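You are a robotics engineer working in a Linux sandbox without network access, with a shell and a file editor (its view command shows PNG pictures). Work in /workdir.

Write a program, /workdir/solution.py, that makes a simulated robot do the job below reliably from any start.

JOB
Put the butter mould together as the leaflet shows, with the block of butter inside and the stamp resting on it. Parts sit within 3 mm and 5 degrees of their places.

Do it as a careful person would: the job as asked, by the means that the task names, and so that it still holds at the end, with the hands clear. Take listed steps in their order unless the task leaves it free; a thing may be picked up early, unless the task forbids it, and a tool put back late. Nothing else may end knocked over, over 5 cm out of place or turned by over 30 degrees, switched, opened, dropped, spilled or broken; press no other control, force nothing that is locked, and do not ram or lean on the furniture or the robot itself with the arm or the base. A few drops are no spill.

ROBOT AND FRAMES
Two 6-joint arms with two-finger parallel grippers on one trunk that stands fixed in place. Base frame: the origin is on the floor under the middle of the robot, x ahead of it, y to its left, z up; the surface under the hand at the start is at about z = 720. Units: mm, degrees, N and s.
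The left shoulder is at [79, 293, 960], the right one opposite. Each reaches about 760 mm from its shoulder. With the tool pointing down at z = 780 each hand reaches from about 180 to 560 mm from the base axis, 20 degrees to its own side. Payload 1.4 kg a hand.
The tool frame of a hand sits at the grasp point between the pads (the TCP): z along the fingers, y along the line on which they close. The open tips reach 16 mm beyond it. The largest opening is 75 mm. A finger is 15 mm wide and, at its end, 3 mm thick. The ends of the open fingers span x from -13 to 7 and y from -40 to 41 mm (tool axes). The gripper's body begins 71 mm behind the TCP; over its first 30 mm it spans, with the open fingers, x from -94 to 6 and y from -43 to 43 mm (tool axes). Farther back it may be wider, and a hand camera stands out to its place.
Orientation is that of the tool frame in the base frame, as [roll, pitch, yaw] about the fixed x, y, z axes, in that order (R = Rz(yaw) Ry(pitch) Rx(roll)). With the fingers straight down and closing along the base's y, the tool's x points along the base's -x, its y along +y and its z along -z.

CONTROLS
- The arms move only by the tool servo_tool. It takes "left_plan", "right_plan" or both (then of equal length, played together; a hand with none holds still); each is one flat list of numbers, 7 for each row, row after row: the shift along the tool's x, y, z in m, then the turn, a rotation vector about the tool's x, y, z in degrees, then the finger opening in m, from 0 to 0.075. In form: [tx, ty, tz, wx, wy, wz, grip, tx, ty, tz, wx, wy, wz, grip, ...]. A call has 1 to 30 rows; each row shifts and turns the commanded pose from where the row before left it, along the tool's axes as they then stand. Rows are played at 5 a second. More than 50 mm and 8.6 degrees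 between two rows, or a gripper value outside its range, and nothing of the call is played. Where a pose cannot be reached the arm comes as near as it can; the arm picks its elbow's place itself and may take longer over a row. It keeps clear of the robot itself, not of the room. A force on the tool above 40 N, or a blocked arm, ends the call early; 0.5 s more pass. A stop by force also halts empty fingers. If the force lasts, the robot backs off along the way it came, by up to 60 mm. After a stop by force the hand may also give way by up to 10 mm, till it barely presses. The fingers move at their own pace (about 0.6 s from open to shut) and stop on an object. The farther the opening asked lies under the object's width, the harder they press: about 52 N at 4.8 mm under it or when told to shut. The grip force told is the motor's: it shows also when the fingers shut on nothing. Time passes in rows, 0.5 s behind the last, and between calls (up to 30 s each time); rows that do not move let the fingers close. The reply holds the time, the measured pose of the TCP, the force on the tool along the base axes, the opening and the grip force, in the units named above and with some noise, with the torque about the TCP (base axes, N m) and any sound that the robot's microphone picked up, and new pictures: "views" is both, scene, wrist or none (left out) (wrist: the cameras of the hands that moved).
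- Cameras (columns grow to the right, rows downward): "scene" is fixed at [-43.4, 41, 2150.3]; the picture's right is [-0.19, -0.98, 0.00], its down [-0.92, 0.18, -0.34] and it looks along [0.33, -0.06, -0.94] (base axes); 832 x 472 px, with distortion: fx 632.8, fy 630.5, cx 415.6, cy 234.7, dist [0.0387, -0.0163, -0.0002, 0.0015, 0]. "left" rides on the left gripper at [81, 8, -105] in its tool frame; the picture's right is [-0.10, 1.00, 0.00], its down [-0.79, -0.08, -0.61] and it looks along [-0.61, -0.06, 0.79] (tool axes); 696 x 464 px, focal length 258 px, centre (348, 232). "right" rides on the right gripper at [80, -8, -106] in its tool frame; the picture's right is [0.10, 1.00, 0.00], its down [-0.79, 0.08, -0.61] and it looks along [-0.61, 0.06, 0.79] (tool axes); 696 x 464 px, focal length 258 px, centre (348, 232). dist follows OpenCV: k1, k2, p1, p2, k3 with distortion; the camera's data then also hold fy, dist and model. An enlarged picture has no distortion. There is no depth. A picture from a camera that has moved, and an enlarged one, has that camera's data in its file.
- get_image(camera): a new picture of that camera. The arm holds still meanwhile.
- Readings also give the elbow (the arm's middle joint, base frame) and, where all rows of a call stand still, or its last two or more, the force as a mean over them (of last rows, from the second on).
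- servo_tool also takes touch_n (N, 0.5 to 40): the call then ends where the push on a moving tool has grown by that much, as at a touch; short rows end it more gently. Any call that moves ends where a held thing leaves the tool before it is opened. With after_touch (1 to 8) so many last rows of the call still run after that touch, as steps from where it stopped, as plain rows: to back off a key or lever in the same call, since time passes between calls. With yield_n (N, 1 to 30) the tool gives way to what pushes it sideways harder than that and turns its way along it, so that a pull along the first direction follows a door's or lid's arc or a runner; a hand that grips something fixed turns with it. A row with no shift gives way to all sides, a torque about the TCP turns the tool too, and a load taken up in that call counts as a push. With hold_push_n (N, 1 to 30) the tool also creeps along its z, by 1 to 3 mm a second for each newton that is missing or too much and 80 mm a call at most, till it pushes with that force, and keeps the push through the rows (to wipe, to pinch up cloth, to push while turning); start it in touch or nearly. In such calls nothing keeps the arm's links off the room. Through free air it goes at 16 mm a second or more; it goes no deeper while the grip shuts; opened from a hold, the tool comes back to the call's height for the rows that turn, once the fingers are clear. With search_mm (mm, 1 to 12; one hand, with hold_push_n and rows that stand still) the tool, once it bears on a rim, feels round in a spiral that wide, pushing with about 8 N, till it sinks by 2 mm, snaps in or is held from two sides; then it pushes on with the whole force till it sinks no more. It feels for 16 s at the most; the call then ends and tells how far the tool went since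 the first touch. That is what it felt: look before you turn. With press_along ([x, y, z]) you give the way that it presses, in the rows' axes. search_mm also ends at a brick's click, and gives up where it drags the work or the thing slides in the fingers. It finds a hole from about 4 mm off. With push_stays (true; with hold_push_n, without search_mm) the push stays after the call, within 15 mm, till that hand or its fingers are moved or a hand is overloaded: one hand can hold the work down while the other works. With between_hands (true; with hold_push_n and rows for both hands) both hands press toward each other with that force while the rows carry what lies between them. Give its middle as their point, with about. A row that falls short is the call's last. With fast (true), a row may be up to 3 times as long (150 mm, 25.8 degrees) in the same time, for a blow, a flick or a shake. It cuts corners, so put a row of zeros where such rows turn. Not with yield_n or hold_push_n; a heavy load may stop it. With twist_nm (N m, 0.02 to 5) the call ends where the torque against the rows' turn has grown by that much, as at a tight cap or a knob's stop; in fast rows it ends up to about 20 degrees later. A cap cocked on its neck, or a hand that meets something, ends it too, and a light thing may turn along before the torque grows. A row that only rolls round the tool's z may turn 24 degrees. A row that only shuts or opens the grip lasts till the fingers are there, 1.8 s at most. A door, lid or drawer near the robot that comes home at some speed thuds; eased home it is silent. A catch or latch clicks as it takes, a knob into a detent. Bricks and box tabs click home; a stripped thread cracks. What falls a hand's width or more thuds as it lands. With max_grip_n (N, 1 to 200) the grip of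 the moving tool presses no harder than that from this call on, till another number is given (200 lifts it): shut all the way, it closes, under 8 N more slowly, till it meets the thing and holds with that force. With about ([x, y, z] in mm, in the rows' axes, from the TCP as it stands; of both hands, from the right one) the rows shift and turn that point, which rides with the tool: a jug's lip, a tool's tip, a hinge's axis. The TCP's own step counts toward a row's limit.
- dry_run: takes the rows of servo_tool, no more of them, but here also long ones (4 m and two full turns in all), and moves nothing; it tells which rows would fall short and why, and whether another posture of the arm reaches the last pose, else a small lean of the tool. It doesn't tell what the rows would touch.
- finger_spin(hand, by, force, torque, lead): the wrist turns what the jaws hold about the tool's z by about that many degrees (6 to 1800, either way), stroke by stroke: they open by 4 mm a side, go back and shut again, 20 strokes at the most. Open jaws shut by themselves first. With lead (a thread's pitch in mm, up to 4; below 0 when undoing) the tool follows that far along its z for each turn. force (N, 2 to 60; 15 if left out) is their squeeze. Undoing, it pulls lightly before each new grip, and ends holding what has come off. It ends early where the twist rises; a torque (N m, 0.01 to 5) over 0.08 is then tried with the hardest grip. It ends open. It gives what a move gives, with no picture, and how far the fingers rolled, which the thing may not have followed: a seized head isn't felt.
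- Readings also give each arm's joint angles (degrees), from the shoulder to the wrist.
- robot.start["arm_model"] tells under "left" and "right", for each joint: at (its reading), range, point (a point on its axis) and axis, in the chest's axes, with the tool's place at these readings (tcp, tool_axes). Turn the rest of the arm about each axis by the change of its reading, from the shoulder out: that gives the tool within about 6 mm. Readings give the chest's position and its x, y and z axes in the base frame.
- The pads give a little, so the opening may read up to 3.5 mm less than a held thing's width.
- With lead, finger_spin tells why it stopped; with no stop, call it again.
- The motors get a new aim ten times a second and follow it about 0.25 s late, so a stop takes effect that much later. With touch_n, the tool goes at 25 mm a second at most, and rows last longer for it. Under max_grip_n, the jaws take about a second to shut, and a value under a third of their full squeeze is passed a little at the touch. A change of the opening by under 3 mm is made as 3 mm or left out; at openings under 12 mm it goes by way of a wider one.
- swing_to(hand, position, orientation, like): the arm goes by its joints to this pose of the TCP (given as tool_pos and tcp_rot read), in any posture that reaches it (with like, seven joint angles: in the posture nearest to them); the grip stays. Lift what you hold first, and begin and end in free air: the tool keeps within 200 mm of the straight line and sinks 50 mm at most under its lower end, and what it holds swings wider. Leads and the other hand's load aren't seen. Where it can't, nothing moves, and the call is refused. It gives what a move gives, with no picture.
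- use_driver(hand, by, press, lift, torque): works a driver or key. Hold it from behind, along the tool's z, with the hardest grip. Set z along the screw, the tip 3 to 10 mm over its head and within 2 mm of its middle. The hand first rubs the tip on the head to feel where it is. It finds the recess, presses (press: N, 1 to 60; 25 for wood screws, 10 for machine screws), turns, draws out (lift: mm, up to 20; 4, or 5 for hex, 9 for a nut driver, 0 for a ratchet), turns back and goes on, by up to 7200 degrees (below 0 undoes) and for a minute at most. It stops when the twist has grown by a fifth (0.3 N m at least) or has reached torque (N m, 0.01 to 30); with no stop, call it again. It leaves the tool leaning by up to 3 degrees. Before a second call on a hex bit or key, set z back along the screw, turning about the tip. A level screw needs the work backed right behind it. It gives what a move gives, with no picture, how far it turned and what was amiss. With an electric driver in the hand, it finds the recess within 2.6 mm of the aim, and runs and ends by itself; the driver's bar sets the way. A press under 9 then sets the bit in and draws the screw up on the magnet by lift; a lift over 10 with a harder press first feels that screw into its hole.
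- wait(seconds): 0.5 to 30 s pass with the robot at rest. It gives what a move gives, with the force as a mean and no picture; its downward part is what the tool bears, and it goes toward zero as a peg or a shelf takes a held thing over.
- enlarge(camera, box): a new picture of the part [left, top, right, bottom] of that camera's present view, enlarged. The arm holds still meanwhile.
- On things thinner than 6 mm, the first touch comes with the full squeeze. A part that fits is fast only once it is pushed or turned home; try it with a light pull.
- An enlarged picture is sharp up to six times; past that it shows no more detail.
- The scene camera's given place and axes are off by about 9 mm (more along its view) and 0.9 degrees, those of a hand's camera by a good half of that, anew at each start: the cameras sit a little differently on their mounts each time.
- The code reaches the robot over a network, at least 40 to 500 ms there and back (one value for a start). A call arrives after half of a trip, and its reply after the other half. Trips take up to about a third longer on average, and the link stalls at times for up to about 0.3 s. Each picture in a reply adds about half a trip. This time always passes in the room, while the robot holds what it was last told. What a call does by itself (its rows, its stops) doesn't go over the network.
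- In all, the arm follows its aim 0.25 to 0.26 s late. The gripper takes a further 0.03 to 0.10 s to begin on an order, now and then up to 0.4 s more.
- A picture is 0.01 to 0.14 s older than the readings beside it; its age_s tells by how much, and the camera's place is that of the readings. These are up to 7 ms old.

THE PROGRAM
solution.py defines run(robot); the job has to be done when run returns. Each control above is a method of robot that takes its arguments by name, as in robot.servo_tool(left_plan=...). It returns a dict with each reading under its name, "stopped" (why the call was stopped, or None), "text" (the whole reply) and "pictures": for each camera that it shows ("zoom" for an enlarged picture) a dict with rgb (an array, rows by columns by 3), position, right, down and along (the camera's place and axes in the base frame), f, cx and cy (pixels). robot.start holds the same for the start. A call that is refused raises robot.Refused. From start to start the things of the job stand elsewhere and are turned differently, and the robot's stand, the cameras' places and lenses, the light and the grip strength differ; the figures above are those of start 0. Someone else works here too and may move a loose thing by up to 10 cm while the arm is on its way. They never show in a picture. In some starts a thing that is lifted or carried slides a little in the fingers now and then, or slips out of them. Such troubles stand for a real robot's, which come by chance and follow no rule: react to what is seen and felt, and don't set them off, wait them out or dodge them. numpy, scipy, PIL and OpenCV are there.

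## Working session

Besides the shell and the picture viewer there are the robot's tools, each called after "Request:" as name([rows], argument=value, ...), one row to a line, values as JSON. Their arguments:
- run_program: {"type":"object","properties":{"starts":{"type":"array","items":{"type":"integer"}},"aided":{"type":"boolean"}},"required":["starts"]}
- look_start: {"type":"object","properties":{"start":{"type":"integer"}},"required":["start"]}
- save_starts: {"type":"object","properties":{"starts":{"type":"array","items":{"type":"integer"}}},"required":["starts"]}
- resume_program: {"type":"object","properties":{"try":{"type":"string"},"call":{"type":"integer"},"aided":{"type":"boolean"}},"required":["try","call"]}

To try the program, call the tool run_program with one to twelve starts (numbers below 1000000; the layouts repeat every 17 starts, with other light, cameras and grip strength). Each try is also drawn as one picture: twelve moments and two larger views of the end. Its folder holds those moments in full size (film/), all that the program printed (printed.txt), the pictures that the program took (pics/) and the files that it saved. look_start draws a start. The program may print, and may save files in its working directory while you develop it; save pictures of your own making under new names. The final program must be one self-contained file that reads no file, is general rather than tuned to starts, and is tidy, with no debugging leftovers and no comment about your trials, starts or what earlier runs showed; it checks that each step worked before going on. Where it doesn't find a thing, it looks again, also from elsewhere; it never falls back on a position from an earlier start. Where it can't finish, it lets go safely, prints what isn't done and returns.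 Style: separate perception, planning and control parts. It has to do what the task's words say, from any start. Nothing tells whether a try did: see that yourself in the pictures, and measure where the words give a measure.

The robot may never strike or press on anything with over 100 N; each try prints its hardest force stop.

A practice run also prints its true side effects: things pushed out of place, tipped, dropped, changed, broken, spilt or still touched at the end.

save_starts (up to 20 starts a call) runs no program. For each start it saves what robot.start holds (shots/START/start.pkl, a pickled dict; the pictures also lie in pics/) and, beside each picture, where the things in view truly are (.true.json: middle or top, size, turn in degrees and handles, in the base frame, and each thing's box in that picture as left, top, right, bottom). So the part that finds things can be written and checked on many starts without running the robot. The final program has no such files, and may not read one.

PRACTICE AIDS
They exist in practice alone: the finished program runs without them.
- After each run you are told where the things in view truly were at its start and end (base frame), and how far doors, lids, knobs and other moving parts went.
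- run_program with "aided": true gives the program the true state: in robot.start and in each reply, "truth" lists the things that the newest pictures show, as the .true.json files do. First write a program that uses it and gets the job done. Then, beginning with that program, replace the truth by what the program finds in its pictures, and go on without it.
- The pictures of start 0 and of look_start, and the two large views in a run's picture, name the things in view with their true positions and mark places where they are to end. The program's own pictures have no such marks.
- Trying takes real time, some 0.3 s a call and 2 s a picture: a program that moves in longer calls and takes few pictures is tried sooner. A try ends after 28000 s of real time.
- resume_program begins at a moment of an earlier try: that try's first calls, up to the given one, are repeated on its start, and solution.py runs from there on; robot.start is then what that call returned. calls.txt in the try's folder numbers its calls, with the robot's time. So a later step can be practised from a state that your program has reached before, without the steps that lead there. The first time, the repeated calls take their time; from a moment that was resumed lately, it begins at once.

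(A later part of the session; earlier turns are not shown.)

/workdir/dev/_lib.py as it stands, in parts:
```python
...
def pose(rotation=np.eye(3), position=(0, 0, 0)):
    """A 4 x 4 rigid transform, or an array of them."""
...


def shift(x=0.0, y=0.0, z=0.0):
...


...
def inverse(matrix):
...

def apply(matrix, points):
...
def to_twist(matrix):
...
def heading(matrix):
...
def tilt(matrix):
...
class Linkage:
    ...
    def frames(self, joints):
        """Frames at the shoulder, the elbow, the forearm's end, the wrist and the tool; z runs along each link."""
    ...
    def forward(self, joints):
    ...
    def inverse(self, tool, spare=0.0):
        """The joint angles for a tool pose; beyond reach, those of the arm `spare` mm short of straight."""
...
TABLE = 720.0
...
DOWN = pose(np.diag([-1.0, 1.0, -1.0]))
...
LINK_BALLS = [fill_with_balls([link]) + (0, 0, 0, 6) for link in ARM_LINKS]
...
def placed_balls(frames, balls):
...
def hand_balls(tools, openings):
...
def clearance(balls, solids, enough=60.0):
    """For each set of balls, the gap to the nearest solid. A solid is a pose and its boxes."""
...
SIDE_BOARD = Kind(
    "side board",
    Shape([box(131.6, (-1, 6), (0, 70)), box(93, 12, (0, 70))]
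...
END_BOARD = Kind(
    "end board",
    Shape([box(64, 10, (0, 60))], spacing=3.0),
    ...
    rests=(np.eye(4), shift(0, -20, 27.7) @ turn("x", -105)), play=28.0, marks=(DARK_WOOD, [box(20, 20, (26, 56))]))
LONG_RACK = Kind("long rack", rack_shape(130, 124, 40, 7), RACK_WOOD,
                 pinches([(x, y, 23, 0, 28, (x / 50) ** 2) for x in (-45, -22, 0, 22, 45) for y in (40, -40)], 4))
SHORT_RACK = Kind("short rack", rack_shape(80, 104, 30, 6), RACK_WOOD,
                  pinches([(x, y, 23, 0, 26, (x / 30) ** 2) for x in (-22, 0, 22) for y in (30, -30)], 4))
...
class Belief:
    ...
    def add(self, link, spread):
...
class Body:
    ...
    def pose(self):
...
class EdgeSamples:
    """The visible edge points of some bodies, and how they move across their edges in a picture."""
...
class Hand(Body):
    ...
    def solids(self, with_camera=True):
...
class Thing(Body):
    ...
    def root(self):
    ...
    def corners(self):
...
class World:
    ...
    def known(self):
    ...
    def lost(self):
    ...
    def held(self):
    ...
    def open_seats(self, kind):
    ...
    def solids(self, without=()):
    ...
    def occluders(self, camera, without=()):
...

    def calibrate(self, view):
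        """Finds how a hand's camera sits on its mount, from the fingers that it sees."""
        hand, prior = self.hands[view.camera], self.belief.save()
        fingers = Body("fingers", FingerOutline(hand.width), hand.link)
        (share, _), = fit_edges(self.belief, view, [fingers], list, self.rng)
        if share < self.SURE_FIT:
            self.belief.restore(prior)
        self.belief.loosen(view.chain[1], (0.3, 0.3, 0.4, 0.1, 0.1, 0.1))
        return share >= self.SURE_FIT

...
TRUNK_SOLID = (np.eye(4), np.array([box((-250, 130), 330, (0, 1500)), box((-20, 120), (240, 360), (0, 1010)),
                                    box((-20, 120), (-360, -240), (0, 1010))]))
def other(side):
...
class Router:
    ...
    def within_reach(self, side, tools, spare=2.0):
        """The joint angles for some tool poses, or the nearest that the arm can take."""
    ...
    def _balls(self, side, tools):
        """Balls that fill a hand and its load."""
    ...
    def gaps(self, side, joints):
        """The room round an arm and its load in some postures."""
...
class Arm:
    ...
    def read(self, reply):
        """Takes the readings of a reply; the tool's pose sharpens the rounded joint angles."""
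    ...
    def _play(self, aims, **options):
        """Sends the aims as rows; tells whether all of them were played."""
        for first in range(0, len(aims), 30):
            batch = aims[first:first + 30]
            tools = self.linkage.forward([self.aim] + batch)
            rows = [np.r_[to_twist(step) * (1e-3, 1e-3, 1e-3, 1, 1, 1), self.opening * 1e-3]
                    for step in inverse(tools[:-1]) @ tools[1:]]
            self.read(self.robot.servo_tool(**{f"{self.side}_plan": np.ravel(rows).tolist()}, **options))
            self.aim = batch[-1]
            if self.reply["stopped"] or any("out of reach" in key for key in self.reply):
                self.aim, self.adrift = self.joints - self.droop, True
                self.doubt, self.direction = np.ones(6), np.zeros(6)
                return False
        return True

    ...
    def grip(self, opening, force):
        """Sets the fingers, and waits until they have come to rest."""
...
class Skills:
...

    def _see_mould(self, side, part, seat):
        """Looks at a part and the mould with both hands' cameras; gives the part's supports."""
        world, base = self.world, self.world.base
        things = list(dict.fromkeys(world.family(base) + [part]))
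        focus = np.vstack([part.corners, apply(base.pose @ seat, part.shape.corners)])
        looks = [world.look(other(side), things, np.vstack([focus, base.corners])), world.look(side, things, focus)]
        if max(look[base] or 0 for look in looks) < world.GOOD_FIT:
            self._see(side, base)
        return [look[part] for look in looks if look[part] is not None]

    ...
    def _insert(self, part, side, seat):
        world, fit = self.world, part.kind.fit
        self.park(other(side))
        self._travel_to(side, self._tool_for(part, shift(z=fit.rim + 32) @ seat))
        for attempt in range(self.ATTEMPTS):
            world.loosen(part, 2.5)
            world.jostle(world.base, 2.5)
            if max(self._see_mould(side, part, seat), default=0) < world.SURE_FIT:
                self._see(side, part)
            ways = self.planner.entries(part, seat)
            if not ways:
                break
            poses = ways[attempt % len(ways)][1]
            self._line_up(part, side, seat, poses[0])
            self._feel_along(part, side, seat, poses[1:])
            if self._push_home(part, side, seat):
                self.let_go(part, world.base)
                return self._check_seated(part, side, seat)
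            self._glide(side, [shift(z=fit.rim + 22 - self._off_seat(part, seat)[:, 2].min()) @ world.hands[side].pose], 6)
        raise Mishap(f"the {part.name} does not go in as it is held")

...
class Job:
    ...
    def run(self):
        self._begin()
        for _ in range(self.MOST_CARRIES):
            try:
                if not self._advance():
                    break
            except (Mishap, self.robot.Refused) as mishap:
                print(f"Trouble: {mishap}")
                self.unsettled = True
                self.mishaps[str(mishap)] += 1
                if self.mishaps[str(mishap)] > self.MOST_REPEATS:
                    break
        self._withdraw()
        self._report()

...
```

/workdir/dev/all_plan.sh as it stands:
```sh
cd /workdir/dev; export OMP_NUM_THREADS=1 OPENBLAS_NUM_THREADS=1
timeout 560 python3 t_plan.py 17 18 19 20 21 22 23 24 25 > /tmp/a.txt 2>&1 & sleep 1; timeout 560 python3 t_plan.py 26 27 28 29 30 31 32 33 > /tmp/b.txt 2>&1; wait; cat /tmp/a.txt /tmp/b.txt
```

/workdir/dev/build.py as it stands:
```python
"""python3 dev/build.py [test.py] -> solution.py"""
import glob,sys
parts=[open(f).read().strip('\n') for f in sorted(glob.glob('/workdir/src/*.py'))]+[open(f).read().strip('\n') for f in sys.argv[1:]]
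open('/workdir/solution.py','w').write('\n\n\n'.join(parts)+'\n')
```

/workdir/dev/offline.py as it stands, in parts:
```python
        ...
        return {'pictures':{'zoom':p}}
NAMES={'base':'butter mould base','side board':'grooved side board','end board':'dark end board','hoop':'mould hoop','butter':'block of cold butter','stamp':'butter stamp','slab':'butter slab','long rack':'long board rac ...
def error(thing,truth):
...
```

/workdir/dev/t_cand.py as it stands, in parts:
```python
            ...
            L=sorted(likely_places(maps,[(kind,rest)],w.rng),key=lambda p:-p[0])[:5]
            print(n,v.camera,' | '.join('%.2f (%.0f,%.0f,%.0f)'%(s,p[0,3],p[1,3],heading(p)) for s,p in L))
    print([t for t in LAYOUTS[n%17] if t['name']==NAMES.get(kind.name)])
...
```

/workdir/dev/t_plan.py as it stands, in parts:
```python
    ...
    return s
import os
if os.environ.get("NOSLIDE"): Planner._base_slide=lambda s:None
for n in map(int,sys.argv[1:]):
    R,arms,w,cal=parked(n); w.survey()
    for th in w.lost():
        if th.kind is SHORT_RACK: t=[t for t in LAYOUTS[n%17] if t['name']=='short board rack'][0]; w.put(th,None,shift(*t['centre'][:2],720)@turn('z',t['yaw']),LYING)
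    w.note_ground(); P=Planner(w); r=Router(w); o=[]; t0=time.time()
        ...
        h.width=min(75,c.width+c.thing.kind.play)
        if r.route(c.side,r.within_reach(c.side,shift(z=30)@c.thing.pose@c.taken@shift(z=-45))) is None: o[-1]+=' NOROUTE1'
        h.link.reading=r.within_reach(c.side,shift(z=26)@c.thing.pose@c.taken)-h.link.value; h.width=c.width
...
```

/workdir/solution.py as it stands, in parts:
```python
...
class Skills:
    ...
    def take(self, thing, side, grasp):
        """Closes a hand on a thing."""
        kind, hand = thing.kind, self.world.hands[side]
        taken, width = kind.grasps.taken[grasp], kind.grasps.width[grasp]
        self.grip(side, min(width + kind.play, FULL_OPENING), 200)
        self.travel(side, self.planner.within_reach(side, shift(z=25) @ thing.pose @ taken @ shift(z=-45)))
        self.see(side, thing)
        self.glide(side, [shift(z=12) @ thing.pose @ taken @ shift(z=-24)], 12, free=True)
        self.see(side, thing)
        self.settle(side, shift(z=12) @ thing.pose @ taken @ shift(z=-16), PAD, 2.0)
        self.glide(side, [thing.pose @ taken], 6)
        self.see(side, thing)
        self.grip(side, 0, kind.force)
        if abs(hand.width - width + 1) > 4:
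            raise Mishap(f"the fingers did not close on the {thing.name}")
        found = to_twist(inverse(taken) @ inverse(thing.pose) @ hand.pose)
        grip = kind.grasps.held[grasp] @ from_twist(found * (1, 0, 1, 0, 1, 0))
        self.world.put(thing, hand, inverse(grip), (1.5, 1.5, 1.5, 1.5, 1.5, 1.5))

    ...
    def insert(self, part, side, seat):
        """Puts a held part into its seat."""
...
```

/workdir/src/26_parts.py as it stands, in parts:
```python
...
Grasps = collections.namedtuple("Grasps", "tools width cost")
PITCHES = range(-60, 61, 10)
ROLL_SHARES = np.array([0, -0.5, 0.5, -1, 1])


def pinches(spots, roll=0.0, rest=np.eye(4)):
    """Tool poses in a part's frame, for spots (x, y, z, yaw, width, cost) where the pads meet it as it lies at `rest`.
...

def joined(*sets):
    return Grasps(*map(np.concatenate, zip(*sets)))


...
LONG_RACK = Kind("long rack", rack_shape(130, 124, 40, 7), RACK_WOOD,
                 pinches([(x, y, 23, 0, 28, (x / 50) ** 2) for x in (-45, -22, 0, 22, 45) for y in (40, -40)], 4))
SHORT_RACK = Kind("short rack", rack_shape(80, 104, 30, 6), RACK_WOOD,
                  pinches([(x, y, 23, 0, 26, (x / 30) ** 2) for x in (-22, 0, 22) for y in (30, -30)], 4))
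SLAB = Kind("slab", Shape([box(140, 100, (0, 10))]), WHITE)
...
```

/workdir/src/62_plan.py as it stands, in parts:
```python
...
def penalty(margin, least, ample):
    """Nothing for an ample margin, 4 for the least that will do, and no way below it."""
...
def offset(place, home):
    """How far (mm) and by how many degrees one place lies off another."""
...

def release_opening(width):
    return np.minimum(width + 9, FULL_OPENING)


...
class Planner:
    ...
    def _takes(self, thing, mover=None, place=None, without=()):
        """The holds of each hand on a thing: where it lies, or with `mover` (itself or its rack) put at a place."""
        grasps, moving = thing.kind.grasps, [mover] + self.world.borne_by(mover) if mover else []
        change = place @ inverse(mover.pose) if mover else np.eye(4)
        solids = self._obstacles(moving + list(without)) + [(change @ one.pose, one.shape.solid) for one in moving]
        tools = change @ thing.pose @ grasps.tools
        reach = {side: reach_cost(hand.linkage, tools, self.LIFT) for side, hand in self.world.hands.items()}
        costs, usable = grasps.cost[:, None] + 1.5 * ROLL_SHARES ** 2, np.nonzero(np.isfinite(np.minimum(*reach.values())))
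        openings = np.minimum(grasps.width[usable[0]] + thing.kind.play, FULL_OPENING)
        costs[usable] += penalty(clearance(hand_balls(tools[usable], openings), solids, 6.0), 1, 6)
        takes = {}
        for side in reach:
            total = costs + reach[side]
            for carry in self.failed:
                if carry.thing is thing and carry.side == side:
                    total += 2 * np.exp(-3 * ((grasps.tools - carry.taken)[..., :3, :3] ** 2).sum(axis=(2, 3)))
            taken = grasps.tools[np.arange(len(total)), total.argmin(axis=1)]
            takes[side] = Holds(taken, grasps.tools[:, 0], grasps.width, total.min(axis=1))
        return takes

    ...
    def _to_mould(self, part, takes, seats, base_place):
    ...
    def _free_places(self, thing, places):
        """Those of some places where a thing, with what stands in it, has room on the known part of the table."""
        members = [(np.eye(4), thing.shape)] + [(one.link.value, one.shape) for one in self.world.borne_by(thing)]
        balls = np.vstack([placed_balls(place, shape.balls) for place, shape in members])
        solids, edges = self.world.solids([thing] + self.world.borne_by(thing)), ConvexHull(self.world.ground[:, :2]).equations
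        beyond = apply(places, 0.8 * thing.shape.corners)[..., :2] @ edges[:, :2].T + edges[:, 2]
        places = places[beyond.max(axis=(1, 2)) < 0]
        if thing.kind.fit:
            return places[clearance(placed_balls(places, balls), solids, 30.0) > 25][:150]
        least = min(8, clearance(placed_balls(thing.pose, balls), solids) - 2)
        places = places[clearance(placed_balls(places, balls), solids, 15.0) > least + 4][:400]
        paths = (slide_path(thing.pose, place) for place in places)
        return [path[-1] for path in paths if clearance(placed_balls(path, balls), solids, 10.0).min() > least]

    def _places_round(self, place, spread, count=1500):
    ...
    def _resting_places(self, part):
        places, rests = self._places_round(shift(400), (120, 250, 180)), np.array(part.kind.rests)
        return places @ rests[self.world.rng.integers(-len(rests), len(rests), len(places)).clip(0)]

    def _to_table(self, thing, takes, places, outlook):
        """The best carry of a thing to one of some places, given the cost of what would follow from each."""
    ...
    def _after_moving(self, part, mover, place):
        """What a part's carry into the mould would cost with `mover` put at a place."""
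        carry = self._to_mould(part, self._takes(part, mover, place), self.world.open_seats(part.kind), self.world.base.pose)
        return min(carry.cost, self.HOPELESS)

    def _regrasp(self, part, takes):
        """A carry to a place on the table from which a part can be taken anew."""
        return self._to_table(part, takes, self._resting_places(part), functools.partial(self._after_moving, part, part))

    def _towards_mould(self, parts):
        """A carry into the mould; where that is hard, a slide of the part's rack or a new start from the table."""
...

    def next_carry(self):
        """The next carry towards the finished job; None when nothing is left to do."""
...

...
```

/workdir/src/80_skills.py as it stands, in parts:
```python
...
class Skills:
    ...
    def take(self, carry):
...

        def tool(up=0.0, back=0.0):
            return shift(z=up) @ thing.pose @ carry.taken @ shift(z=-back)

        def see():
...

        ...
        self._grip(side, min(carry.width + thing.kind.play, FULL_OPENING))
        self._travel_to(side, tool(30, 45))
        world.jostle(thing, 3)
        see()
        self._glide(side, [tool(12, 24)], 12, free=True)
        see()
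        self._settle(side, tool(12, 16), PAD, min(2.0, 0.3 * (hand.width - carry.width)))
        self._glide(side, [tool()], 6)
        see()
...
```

```bash
cd /workdir && python3 - <<'EOF'
p='src/26_parts.py'; s=open(p).read()
s=s.replace('''def joined(*sets):''','''def slanted(grasps):
    """Makes each roll a grasp of its own, for a thing that stays flat on the table under a light grip."""
    return Grasps(grasps.tools.reshape(-1, 1, 4, 4), np.repeat(grasps.width, len(ROLL_SHARES)),
                  np.add.outer(grasps.cost, ROLL_COSTS).ravel())


def joined(*sets):''')
s=s.replace('''ROLL_SHARES = np.array([0, -0.5, 0.5, -1, 1])
''','''ROLL_SHARES = np.array([0, -0.5, 0.5, -1, 1])
ROLL_COSTS = 1.5 * ROLL_SHARES ** 2
''')
s=s.replace('''                 pinches([(x, y, 23, 0, 28, (x / 50) ** 2) for x in (-45, -22, 0, 22, 45) for y in (40, -40)], 4))''',
'''                 slanted(pinches([(x, y, 23.5, 0, 28, (x / 50) ** 2) for x in (-45, -22, 0, 22, 45) for y in (40, -40)], 9)),
                 play=20.0, force=15.0)''')
s=s.replace('''                  pinches([(x, y, 23, 0, 26, (x / 30) ** 2) for x in (-22, 0, 22) for y in (30, -30)], 4))''',
'''                  slanted(pinches([(x, y, 23.5, 0, 26, (x / 30) ** 2) for x in (-22, 0, 22) for y in (30, -30)], 9)),
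                  play=20.0, force=15.0)''')
open(p,'w').write(s)
p='src/62_plan.py'; s=open(p).read()
s=s.replace('''        costs, usable = grasps.cost[:, None] + 1.5 * ROLL_SHARES ** 2, np.nonzero(np.isfinite(np.minimum(*reach.values())))
''','''        costs = np.add.outer(grasps.cost, ROLL_COSTS[:tools.shape[1]])
        usable = np.nonzero(np.isfinite(np.minimum(*reach.values())))
''')
s=s.replace('''        carry = self._to_mould(part, self._takes(part, mover, place), self.world.open_seats(part.kind), self.world.base.pose)
        return min(carry.cost, self.HOPELESS)
''','''        seats = self.world.open_seats(part.kind)
        return self._to_mould(part, self._takes(part, mover, place), seats, self.world.base.pose).cost
''')
s=s.replace('''        return self._to_table(part, takes, self._resting_places(part), functools.partial(self._after_moving, part, part))
''','''        return self._to_table(part, takes, self._resting_places(part),
                              lambda place: min(self._after_moving(part, part, place), self.HOPELESS))
''')
s=s.replace('''        places, rests = self._places_round(shift(400), (120, 250, 180)), np.array(part.kind.rests)
        return places @ rests[self.world.rng.integers(-len(rests), len(rests), len(places)).clip(0)]''','''        places, rests = self._places_round(shift(400), (110, 200, 180), 6000), np.array(part.kind.rests)
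        return places @ rests[self.world.rng.integers(-len(rests), len(rests), len(places)).clip(0)]''')
s=s.replace("return places[clearance(placed_balls(places, balls), solids, 30.0) > 25][:150]","return places[clearance(placed_balls(places, balls), solids, 25.0) > 20][:500]")
open(p,'w').write(s)
EOF
cd dev && export OMP_NUM_THREADS=1 OPENBLAS_NUM_THREADS=1 && python3 - <<'EOF'
s=open('t_plan.py').read()
s=s.replace("o[-1]+=' NOROUTE1'","o[-1]+=' NOROUTE1'+why(r,c.side,r.within_reach(c.side,shift(z=30)@c.thing.pose@c.taken@shift(z=-45)))")
s=s.replace("import os\n","""import os
def why(r,side,goal):
    w=r.world; hand=w.hands[side]; *links,_,tools=hand.linkage.frames(goal); balls=r._balls(side,tools)
    L=[placed_balls(*p) for p in zip(links,LINK_BALLS)]; S=w.hands[other(side)].solids()
    return '(trunk %.0f, partner hand %.0f links %s, tool %s)'%(clearance(balls,[TRUNK_SOLID]),clearance(balls,S,200),[round(float(clearance(l,S,200))) for l in L],tools[:3,3].round())
""")
open('t_plan.py','w').write(s)
EOF
(timeout 500 python3 t_plan.py 19 29 33 25 > /tmp/a.txt 2>&1 & sleep 1; NOSLIDE=1 timeout 500 python3 t_plan.py 31 28 > /tmp/b.txt 2>&1; wait; cat /tmp/a.txt /tmp/b.txt)
```

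```text
2 side /l 6.7 -> TABLE(443,35,94 d388/99)[29s] | side /r 2.0 e2:0.9 | side /l 10.3 -> TABLE(467,48,162 d340/32)[11s] | side /r 4.4 e2:0.9 | end b/r 3.7 e2:0.5 | end b/l 3.8 e3:0.5 | hoop/r 5.6 e3:0.5 | butte/r 7.7 e4:1.5 | stamp/l 4.2 NOROUTE1(trunk 3, partner hand 118 links [200, 200, 184], tool [ 203. -155.  824.]) NOROUTE2 e2:0.9 45s
12 side /r 2.4 e4:0.6 | side /l 6.7 e1:0.9 | end b/r 0.4 e4:0.5 | end b/r 1.0 NOROUTE1(trunk -2, partner hand 101 links [200, 123, 81], tool [261. 209. 847.]) NOROUTE2 e4:0.4 | hoop/r 3.3 e4:0.6 | butte/r 0.9 e4:0.9 | stamp/r 0.0 e4:0.8 4s
16 side /l 1.3 e2:1.3 | side /r 4.3 NOROUTE1(trunk 60, partner hand 200 links [200, 200, 200], tool [568.  94. 836.]) e4:0.9 | end b/r 1.1 e4:0.4 | end b/l 2.3 e2:1.0 | hoop/r 6.0 e4:0.5 | butte/r 3.0 e4:1.2 | stamp/r 0.2 e3:0.8 2s
8 side /l 6.6[18s] e4:1.1 | long /l 9.5 -> TABLE(553,45,-110 d97/14)[11s] | side /r 2.0 e4:0.9 | end b/l 2.2 e2:0.5 | end b/l 2.4 -> TABLE(420,104,175 d121/26)[23s] | end b/r 2.0 e2:0.5 | hoop/r 5.1 e4:0.6 | butte/r 2.2 e4:1.1 | stamp/r 0.2 e3:0.8 | long /l 8.6 -> TABLE(644,86,-95 d100/15) 53s
14 side /r 3.0 e4:0.9 | side /l 3.5 -> TABLE(487,30,76 d186/173)[16s] | side /r 0.5 e2:1.3 | end b/r 0.5 e2:0.5 | end b/l 2.5 e2:0.5 | hoop/r 3.7 e3:0.6 | butte/r 7.7 e4:1.5 | stamp/r 1.0 e4:0.8 18s
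11 side /l 2.5 -> TABLE(456,-8,36 d238/104)[28s] | side /r 0.1 e4:1.3 | side /l 7.9 -> TABLE(419,-6,-94 d340/26)[14s] | side /r 0.3 e2:0.9 | end b/l 1.9 e2:0.5 | end b/l 3.8 e3:0.5 | hoop/r 6.2 e3:0.5 | butte/r 2.7 e4:1.2 | stamp/r 0.4 e4:0.8 43s
```

```bash
cd /workdir && python3 - <<'EOF'
p='src/62_plan.py'; s=open(p).read()
s=s.replace('''        costs[usable] += penalty(clearance(hand_balls(tools[usable], openings), solids, 6.0), 1, 6)
''','''        costs[usable] += penalty(clearance(hand_balls(tools[usable], openings), solids, 6.0), 1, 6)
        costs[usable] += penalty(clearance(hand_balls(hover(tools[usable]), openings), [TRUNK_SOLID]), 12, 40)
''')
s=s.replace('''def release_opening(width):''','''def hover(tool, share=1.0):
    """The pose from which a hand comes down to a grasp, or one that is a share of the way there."""
    return shift(z=30 * share) @ tool @ shift(z=-45 * share)


def release_opening(width):''')
open(p,'w').write(s)
p='src/80_skills.py'; s=open(p).read()
s=s.replace('''        def tool(up=0.0, back=0.0):
            return shift(z=up) @ thing.pose @ carry.taken @ shift(z=-back)
''','''        def tool(share=0.0):
            return hover(thing.pose @ carry.taken, share)
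''')
s=s.replace("tool(30, 45)","tool(1)").replace("tool(12, 24)","tool(0.5)").replace("tool(12, 16)","tool(0.38)")
open(p,'w').write(s)
p='dev/t_plan.py'; s=open(p).read()
s=s.replace("    return '(trunk","""    ends=hand.linkage.forward([hand.joints,goal]); b=r._balls(side,ends); low=(b[...,2]-b[...,3]).min(1)-TABLE
    for H in (90,145,250):
        path=[hand.joints]+list(r.within_reach(side,shift(z=np.maximum(H-low,0))@ends,8.0))+[goal]
        J=np.vstack([np.linspace(a,b,6) for a,b in zip(path,path[1:])]); print(H,r.gaps(side,J).round(),hand.linkage.forward(J)[::3,:3,3].round().tolist())
    return '(trunk""")
open(p,'w').write(s)
EOF
cd dev && export OMP_NUM_THREADS=1 OPENBLAS_NUM_THREADS=1; (timeout 500 python3 t_plan.py 19 > /tmp/a.txt 2>&1 & sleep 1; timeout 500 python3 t_plan.py 29 33 > /tmp/b.txt 2>&1; wait; cat /tmp/a.txt /tmp/b.txt)
```

```text
2 side /l 6.7 -> TABLE(443,35,94 d388/99)[28s] | side /r 2.0 e2:0.9 | side /l 10.3 -> TABLE(467,48,162 d340/32)[11s] | side /r 4.4 e2:0.9 | end b/r 3.7 e2:0.5 | end b/l 3.8 e3:0.5 | hoop/r 5.6 e3:0.5 | butte/r 7.7 e4:1.5 | stamp/r 2.8 -> TABLE(322,-195,112 d113/67)[50s] | stamp/r 1.8 e3:0.8 93s
12 side /r 2.4 e4:0.6 | side /l 6.7 e1:0.9 | end b/r 0.4 e4:0.5 | end b/r 4.4 e4:0.5 | hoop/r 3.3 e4:0.6 | butte/r 0.9 e4:0.9 | stamp/r 0.0 e4:0.8 4s
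90 [60. 60. 60. 60. 60. 60. 60. 60. 60. 60. 60.  8.  8.  6.  4.  2. -0. -2.] [[301.0, -400.0, 990.0], [301.0, -400.0, 990.0], [301.0, -400.0, 990.0], [566.0, -188.0, 902.0], [568.0, 94.0, 846.0], [568.0, 94.0, 840.0]]
145 [60. 60. 60. 60. 60. 60. 60. 60. 60. 60. 60. 60. 60. 50. 37. 24. 11. -2.] [[301.0, -400.0, 990.0], [301.0, -400.0, 990.0], [301.0, -400.0, 990.0], [560.0, -189.0, 933.0], [568.0, 94.0, 901.0], [569.0, 95.0, 862.0]]
250 [60. 60. 60. 60. 60. 60. 60. 60. 60. 60. 60. 60. 60. 60. 60. 60. 31. -2.] [[301.0, -400.0, 990.0], [301.0, -400.0, 992.0], [301.0, -400.0, 993.0], [562.0, -189.0, 998.0], [568.0, 94.0, 1006.0], [578.0, 100.0, 903.0]]
16 side /l 1.3 e2:1.3 | side /r 4.3 NOROUTE1(trunk 60, partner hand 200 links [200, 200, 200], tool [568.  94. 836.]) e4:0.9 | end b/r 1.1 e4:0.4 | end b/l 2.3 e2:1.0 | hoop/r 6.0 e4:0.5 | butte/r 3.0 e4:1.2 | stamp/r 0.2 e3:0.8 2s
```

```bash
cd /workdir && python3 - <<'EOF'
p='src/62_plan.py'; s=open(p).read()
s=s.replace('''penalty(clearance(hand_balls(hover(tools[usable]), openings), [TRUNK_SOLID]), 12, 40)''','''penalty(clearance(hand_balls(hover(tools[usable]), openings), solids, 24.0), 10, 24)''')
open(p,'w').write(s)
EOF
cat > dev/harness.py <<'EOF'
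import pickle,time,os,traceback
np.set_printoptions(precision=1,suppress=True,linewidth=200)
LOG=open('log.txt','w',buffering=1); COUNT=[0]; CALLS=[0]; STATE={'t':0,'truth':{}}
def log(*a): print('[%d %.0fs]'%(CALLS[0],STATE['t']),*a,file=LOG)
NAMES={'base':'butter mould base','side board':'grooved side board','end board':'dark end board','hoop':'mould hoop','butter':'block of cold butter','stamp':'butter stamp','slab':'butter slab','long rack':'long board rack','short rack':'short board rack'}
SHORT={'base':'B','side board':'S','end board':'E','hoop':'H','butter':'Bu','stamp':'St','slab':'Sl','long rack':'LR','short rack':'SR','leaflet':'Lf'}
class Spy:
    def __init__(s,r): s._r=r; s.start=r.start; s.Refused=r.Refused
    def __getattr__(s,n):
        f=getattr(s._r,n)
        def g(**k):
            CALLS[0]+=1; out=f(**k); STATE['t']=out.get('time_s',STATE['t'])
            if out.get('truth'): STATE['truth']=out['truth']
            if out.get('stopped') or any('out of reach' in x for x in out): log('STOP',n,out.get('stopped'),[(x,out[x]) for x in out if 'reach' in x])
            snd=[(x,out[x]) for x in out if 'sound' in x or 'heard' in x or 'micro' in x]
            if snd: log('SOUND',snd)
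            return out
        return g
def truth_error(w,th):
    T=[t for t in STATE['truth'] if t['name']==NAMES.get(th.name)]; B=[t for t in STATE['truth'] if t['name']==NAMES['base']]
    if not T: return ''
    mid=lambda x:apply(x.pose,(x.shape.corners.min(0)+x.shape.corners.max(0))/2)
    c=mid(th); t=min(T,key=lambda t:np.linalg.norm(c-t['centre'])); e=c-t['centre']
    if B and th is not w.base and not w.base.lost and np.linalg.norm(c-mid(w.base))<170: return '<%.0f,%.0f,%.0f>'%tuple(e-(mid(w.base)-B[0]['centre']))
    return '(%.0f,%.0f,%.0f)'%tuple(e)
def overlay(world,view,bodies,text):
    im=np.clip(view.image,0,255).astype(np.uint8)[...,::-1].copy(); bodies=[b for b in bodies if not b.root.lost]
    if bodies:
        for u in EdgeSamples(world.belief,view,bodies,world.occluders(view.camera)).pixel: cv2.circle(im,tuple(np.int32(u*16)),12,(255,255,0),-1,cv2.LINE_AA,4)
    cv2.rectangle(im,(0,0),(8*len(text),18),(0,0,0),-1); cv2.putText(im,text,(4,14),0,0.45,(255,255,255),1)
    cv2.imwrite('ov_%03d.jpg'%COUNT[0],im,[cv2.IMWRITE_JPEG_QUALITY,80])
def wrap(cls,name,before=None,after=None):
    f=getattr(cls,name)
    def g(self,*a,**k):
        if before: before(self,*a,**k)
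        try: r=f(self,*a,**k)
        except Mishap as e:
            if not getattr(e,'logged',0): e.logged=1; log('MISHAP',e,'in',name)
            raise
        if after: after(self,r,*a,**k)
        return r
    setattr(cls,name,g)
def after_fit(self,sup,view,bodies):
    COUNT[0]+=1; s=' '.join('%s=%s'%(SHORT[b.name],'-' if v is None else '%.2f'%v) for b,v in sup.items())
    overlay(self,view,bodies,f'{COUNT[0]} {view.camera} {s}')
    log('   look',COUNT[0],view.camera[0],s,' '.join(SHORT[b.name]+truth_error(self,b) for b in (bodies[:1]+bodies[1:][-1:]) if truth_error(self,b)))
wrap(World,'fit',after=after_fit)
wrap(World,'find',after=lambda s,r,th,*a:log(' find',th.name,r,th.pose[:3,3] if r else '','%.0f tilt %.0f'%(heading(th.pose),tilt(th.pose)) if r else '',truth_error(s,th) if r else ''))
def after_survey(self,pics):
    for p in pics: COUNT[0]+=1; overlay(self,p.view,self.known(),f'{COUNT[0]} survey {p.view.camera}')
    log(' survey',COUNT[0],'lost',[t.name for t in self.lost()])
wrap(World,'survey',after=after_survey)
wrap(World,'calibrate',after=lambda s,r,v:log('calibrate',v.camera,r))
def show(c):
    if c is None or c.thing is None: return str(c and 'NO WAY')
    return '%s %s cost %.1f %s %s'%(c.thing.name,c.side,c.cost,'' if c.taken is None else to_twist(c.taken@DOWN),'SEAT %s'%c.seat[:2,3] if c.seat is not None else 'TABLE %s %s'%(c.place[:2,3],offset(c.place,c.thing.pose)))
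wrap(Planner,'next_carry',after=lambda s,r:log('=== PLAN',show(r)))
wrap(Planner,'onward',after=lambda s,r,*a,**k:log('=== ONWARD',show(r)))
wrap(Skills,'take',after=lambda s,r,c:log(' taken, width',s.held_width,'in hand',to_twist(c.held@c.thing.link.value)))
def rel(s,r,side,part,seat): log('  REL',to_twist(inverse(seat)@inverse(s.world.base.pose)@part.pose),'base',s.world.base.pose[:2,3],'%.1f'%heading(s.world.base.pose))
wrap(Skills,'_see_mould',after=rel)
for n in ('_line_up','_feel_along','let_go','_check_seated','rise','deliver'): wrap(Skills,n,before=lambda s,*a,n=n,**k:log(' >',n))
wrap(Skills,'_push_home',after=lambda s,r,*a:log(' > push_home',r))
wrap(Skills,'_check_seated',after=lambda s,r,p,*a:log(' SEATED',p.name))
wrap(Skills,'travel'); wrap(Job,'_advance')
_run=run
def run(robot):
    t=time.time()
    try: _run(Spy(robot))
    except Exception: log(traceback.format_exc()); print('CRASH',traceback.format_exc()[-600:])
    log('END real %.0f s'%(time.time()-t))
EOF
python3 dev/build.py dev/harness.py && cd /tmp && python3 -c "
import sys; sys.path.insert(0,'/workdir'); import solution"
```

```text
(no output)
```

```bash
cd /workdir && wc -l src/*.py dev/harness.py && cat src/00_head.py src/10_geometry.py src/70_arm.py
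```

```text
    10 src/00_head.py
   101 src/10_geometry.py
    55 src/20_shape.py
    51 src/22_linkage.py
    46 src/24_hand.py
    20 src/25_room.py
   166 src/26_parts.py
   255 src/30_fit.py
   103 src/35_detect.py
   341 src/40_world.py
    64 src/60_routes.py
   254 src/62_plan.py
    95 src/70_arm.py
   242 src/80_skills.py
   110 src/90_job.py
    71 dev/harness.py
  1984 total
import collections
import dataclasses
import functools
import itertools
import math

import cv2
import numpy as np
from scipy.spatial import ConvexHull
from scipy.spatial.transform import Rotation
# ----------------------------------------------------------------------------
# Geometry
# ----------------------------------------------------------------------------

def pose(rotation=np.eye(3), position=(0, 0, 0)):
    """A 4 x 4 rigid transform, or an array of them."""
    matrix = np.zeros(np.broadcast_shapes(np.shape(rotation)[:-2], np.shape(position)[:-1]) + (4, 4))
    matrix[..., :3, :3], matrix[..., :3, 3], matrix[..., 3, 3] = rotation, position, 1
    return matrix


def shift(x=0.0, y=0.0, z=0.0):
    return pose(position=np.stack(np.broadcast_arrays(x, y, z), axis=-1))


def turn(axis, degrees):
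    """A turn about the x, y or z axis."""
    i, j = {"x": (1, 2), "y": (2, 0), "z": (0, 1)}[axis]
    cos, sin = np.cos(np.radians(degrees)), np.sin(np.radians(degrees))
    matrix = np.broadcast_to(np.eye(4), np.shape(degrees) + (4, 4)).copy()
    matrix[..., i, i], matrix[..., i, j], matrix[..., j, i], matrix[..., j, j] = cos, -sin, sin, cos
    return matrix


def inverse(matrix):
    back = np.swapaxes(matrix[..., :3, :3], -1, -2)
    return pose(back, -(back @ matrix[..., :3, 3:])[..., 0])


def apply(matrix, points):
    origin = matrix[..., :3, 3] if matrix.ndim == 2 else matrix[..., None, :3, 3]
    return np.asarray(points, float) @ np.swapaxes(matrix[..., :3, :3], -1, -2) + origin


def from_twist(twist):
    """The transform of a shift (mm) and a rotation vector (degrees)."""
    return pose(cv2.Rodrigues(np.radians(np.asarray(twist[3:], float)))[0], twist[:3])


def to_twist(matrix):
    return np.r_[matrix[:3, 3], Rotation.from_matrix(matrix[:3, :3]).as_rotvec(degrees=True)]


def adjoint(matrix):
    """Carries small twists from the frame `matrix` to the frame it is given in."""
    x, y, z = np.radians(matrix[:3, 3])
    result = np.zeros((6, 6))
    result[:3, :3] = result[3:, 3:] = matrix[:3, :3]
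    result[:3, 3:] = np.array([[0, -z, y], [z, 0, -x], [-y, x, 0]]) @ matrix[:3, :3]
    return result


def between(start, end, fraction):
    return start @ from_twist(to_twist(inverse(start) @ end) * fraction)


def heading(matrix):
    return math.degrees(math.atan2(matrix[1, 0], matrix[0, 0]))


def tilt(matrix):
    return math.degrees(math.acos(np.clip(matrix[2, 2], -1, 1)))


def box(x, y, z):
    """A box from its three (low, high) ranges; a single number is a centred width."""
    return np.array([(-r / 2, r / 2) if np.isscalar(r) else sorted(r) for r in (x, y, z)], float).T


def box_corners(boxes):
    picks = np.array(list(itertools.product((0, 1), repeat=3)))
    return np.asarray(boxes)[..., picks, [0, 1, 2]]


def box_distance(boxes, points):
    """The distance of each point from the nearest box (negative inside)."""
    beyond = np.maximum(boxes[:, 0] - points[:, None], points[:, None] - boxes[:, 1])
    outside = np.linalg.norm(np.maximum(beyond, 0), axis=2)
    return (outside + np.minimum(beyond.max(axis=2), 0)).min(axis=1)


def fill_with_balls(boxes):
    """Balls (x, y, z, radius) that fill some boxes."""
    balls = []
    for low, high in boxes:
        radius = (high - low).min() / 2
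        spans = [np.linspace(a + radius, b - radius, 1 + math.ceil((b - a - 2 * radius) / max(1.5 * radius, 14)))
                 for a, b in zip(low, high)]
        balls += [centre + (radius,) for centre in itertools.product(*spans)]
    return np.array(balls)


def rays_blocked(boxes, eye, points):
    """Which of the sight lines from `eye` to `points` pass through a box."""
    step = points - eye
    step[np.abs(step) < 1e-9] = 1e-9
    ends = (boxes - eye)[None] / step[:, None, None]
    enter, leave = ends.min(axis=2).max(axis=2), ends.max(axis=2).min(axis=2)
    return ((enter < leave) & (enter < 1) & (leave > 0)).any(axis=1)


# ----------------------------------------------------------------------------
# Control
# ----------------------------------------------------------------------------

class Arm:
    """Drives one arm by its joints, leading each by as much as its friction holds it back."""

    FRICTION = np.array([0.42, 1.7, 1.1, 0.9, 0.85, 0.75])
    LEAST_STEP = np.array([0.04, 0.12, 0.12, 0.12, 0.08, 0.15])

    def __init__(self, robot, side):
        self.robot, self.side, self.linkage = robot, side, Linkage(side)
        self.read(robot.start)
        self.aim, self.adrift, self.opening = self.joints.copy(), True, FULL_OPENING
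        self.droop, self.doubt, self.direction = np.zeros(6), np.ones(6), np.zeros(6)

    def read(self, reply):
        """Takes the readings of a reply; the tool's pose sharpens the rounded joint angles."""
        joints = np.delete(reply[f"{self.side}_joint angles"], 2)
        rotation = Rotation.from_euler("xyz", reply[f"{self.side}_tcp_rot"], degrees=True).as_matrix()
        miss = to_twist(inverse(self.linkage.forward(joints)) @ pose(rotation, reply[f"{self.side}_tool_pos"]))
        weights = np.array([0.3, 0.3, 0.3, 1, 1, 1])
        system = np.vstack([self.linkage.jacobian(joints) * weights[:, None], np.eye(6)])
        self.joints = joints + np.linalg.lstsq(system, np.r_[miss * weights, np.zeros(6)], rcond=None)[0]
        self.width, self.reply = reply[f"{self.side}_grip_width"], reply

    def _steps(self, start, end, speed):
        """Aims from `start` to `end`, a row apart."""
        count = 1
        while True:
            aims = np.linspace(start, end, count + 1)
            tools = self.linkage.forward(aims)
            longest = max(np.linalg.norm(np.diff(tools[:, :3, 3], axis=0), axis=1).max() / speed,
                          np.abs(end - start).max() / count / max(0.2 * speed, 1.0),
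                          np.linalg.norm(to_twist(inverse(tools[0]) @ tools[1])[3:]) / 7.5)
            if longest <= 1:
                return list(aims[1:])
            count = max(count + 1, math.ceil(count * longest))

    def _play(self, aims, **options):
        """Sends the aims as rows; tells whether all of them were played."""
        for first in range(0, len(aims), 30):
            batch = aims[first:first + 30]
            tools = self.linkage.forward([self.aim] + batch)
            rows = [np.r_[to_twist(step) * (1e-3, 1e-3, 1e-3, 1, 1, 1), self.opening * 1e-3]
                    for step in inverse(tools[:-1]) @ tools[1:]]
            self.read(self.robot.servo_tool(**{f"{self.side}_plan": np.ravel(rows).tolist()}, **options))
            self.aim = batch[-1]
            if self.reply["stopped"] or any("out of reach" in key for key in self.reply):
                self.aim, self.adrift = self.joints - self.droop, True
                self.doubt, self.direction = np.ones(6), np.zeros(6)
                return False
        return True

    def follow(self, path, speed=30.0, free=True, **options):
        """Moves through joint targets at `speed` mm a row. A free move teaches the joints' droop."""
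        aims, here, moved, direction = [self.aim], self.joints, np.zeros(6), self.direction
        for target in np.clip(path, self.linkage.LOW + 1, self.linkage.HIGH - 1.5):
            moving = np.abs(target - here) > self.LEAST_STEP
            moved = np.where(moving, np.where(moved * (target - here) > 0, moved, 0) + target - here, moved)
            turning, direction = moving & (np.sign(moved) != direction), np.where(moving, np.sign(moved), direction)
            lead = direction * self.FRICTION - self.droop
            if turning.any():
                aims += self._steps(aims[-1], np.where(turning, here + lead - 0.3 * direction, aims[-1]), 45)
            aims += self._steps(aims[-1], np.where(moving, target + lead, aims[-1]), speed)
            here = np.where(moving, target, here)
        self.doubt += (0.02 * np.abs(here - self.joints).max()) ** 2 + 0.01
        self.direction, done = direction, self._play(aims[1:] + aims[-1:], **options)
        if done and free:
            gain = np.where(np.abs(moved) > 0.4, self.doubt / (self.doubt + 0.1), 0)
            self.droop = self.droop + gain * np.clip(self.joints - here, -2, 2)
            self.doubt *= 1 - gain
        return done

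    def relax(self):
        """Stops pushing against whatever the tool bears on."""
        self.direction = np.zeros(6)
        return self._play(self._steps(self.aim, self.joints - self.droop, 6))

    def anchor(self):
        """Sends the aim as an absolute pose; at the start and after a stop the robot's own may differ from it."""
        tool = self.linkage.forward(self.aim)
        angles = Rotation.from_matrix(tool[:3, :3]).as_euler("xyz", degrees=True)
        self.read(self.robot.swing_to(hand=self.side, position=tool[:3, 3].tolist(), orientation=angles.tolist(),
                                      like=np.insert(self.aim, 2, 0).tolist()))
        self.adrift, self.droop, self.doubt, self.direction = False, self.joints - self.aim, np.ones(6), np.zeros(6)

    def grip(self, opening, force):
        """Sets the fingers, and waits until they have come to rest."""
        self.opening = opening
        for _ in range(4):
            before = self.width
            self._play([self.aim] * 3, max_grip_n=force)
            if abs(self.width - opening) < 1.5 or abs(self.width - before) < 1.0:
                return
```

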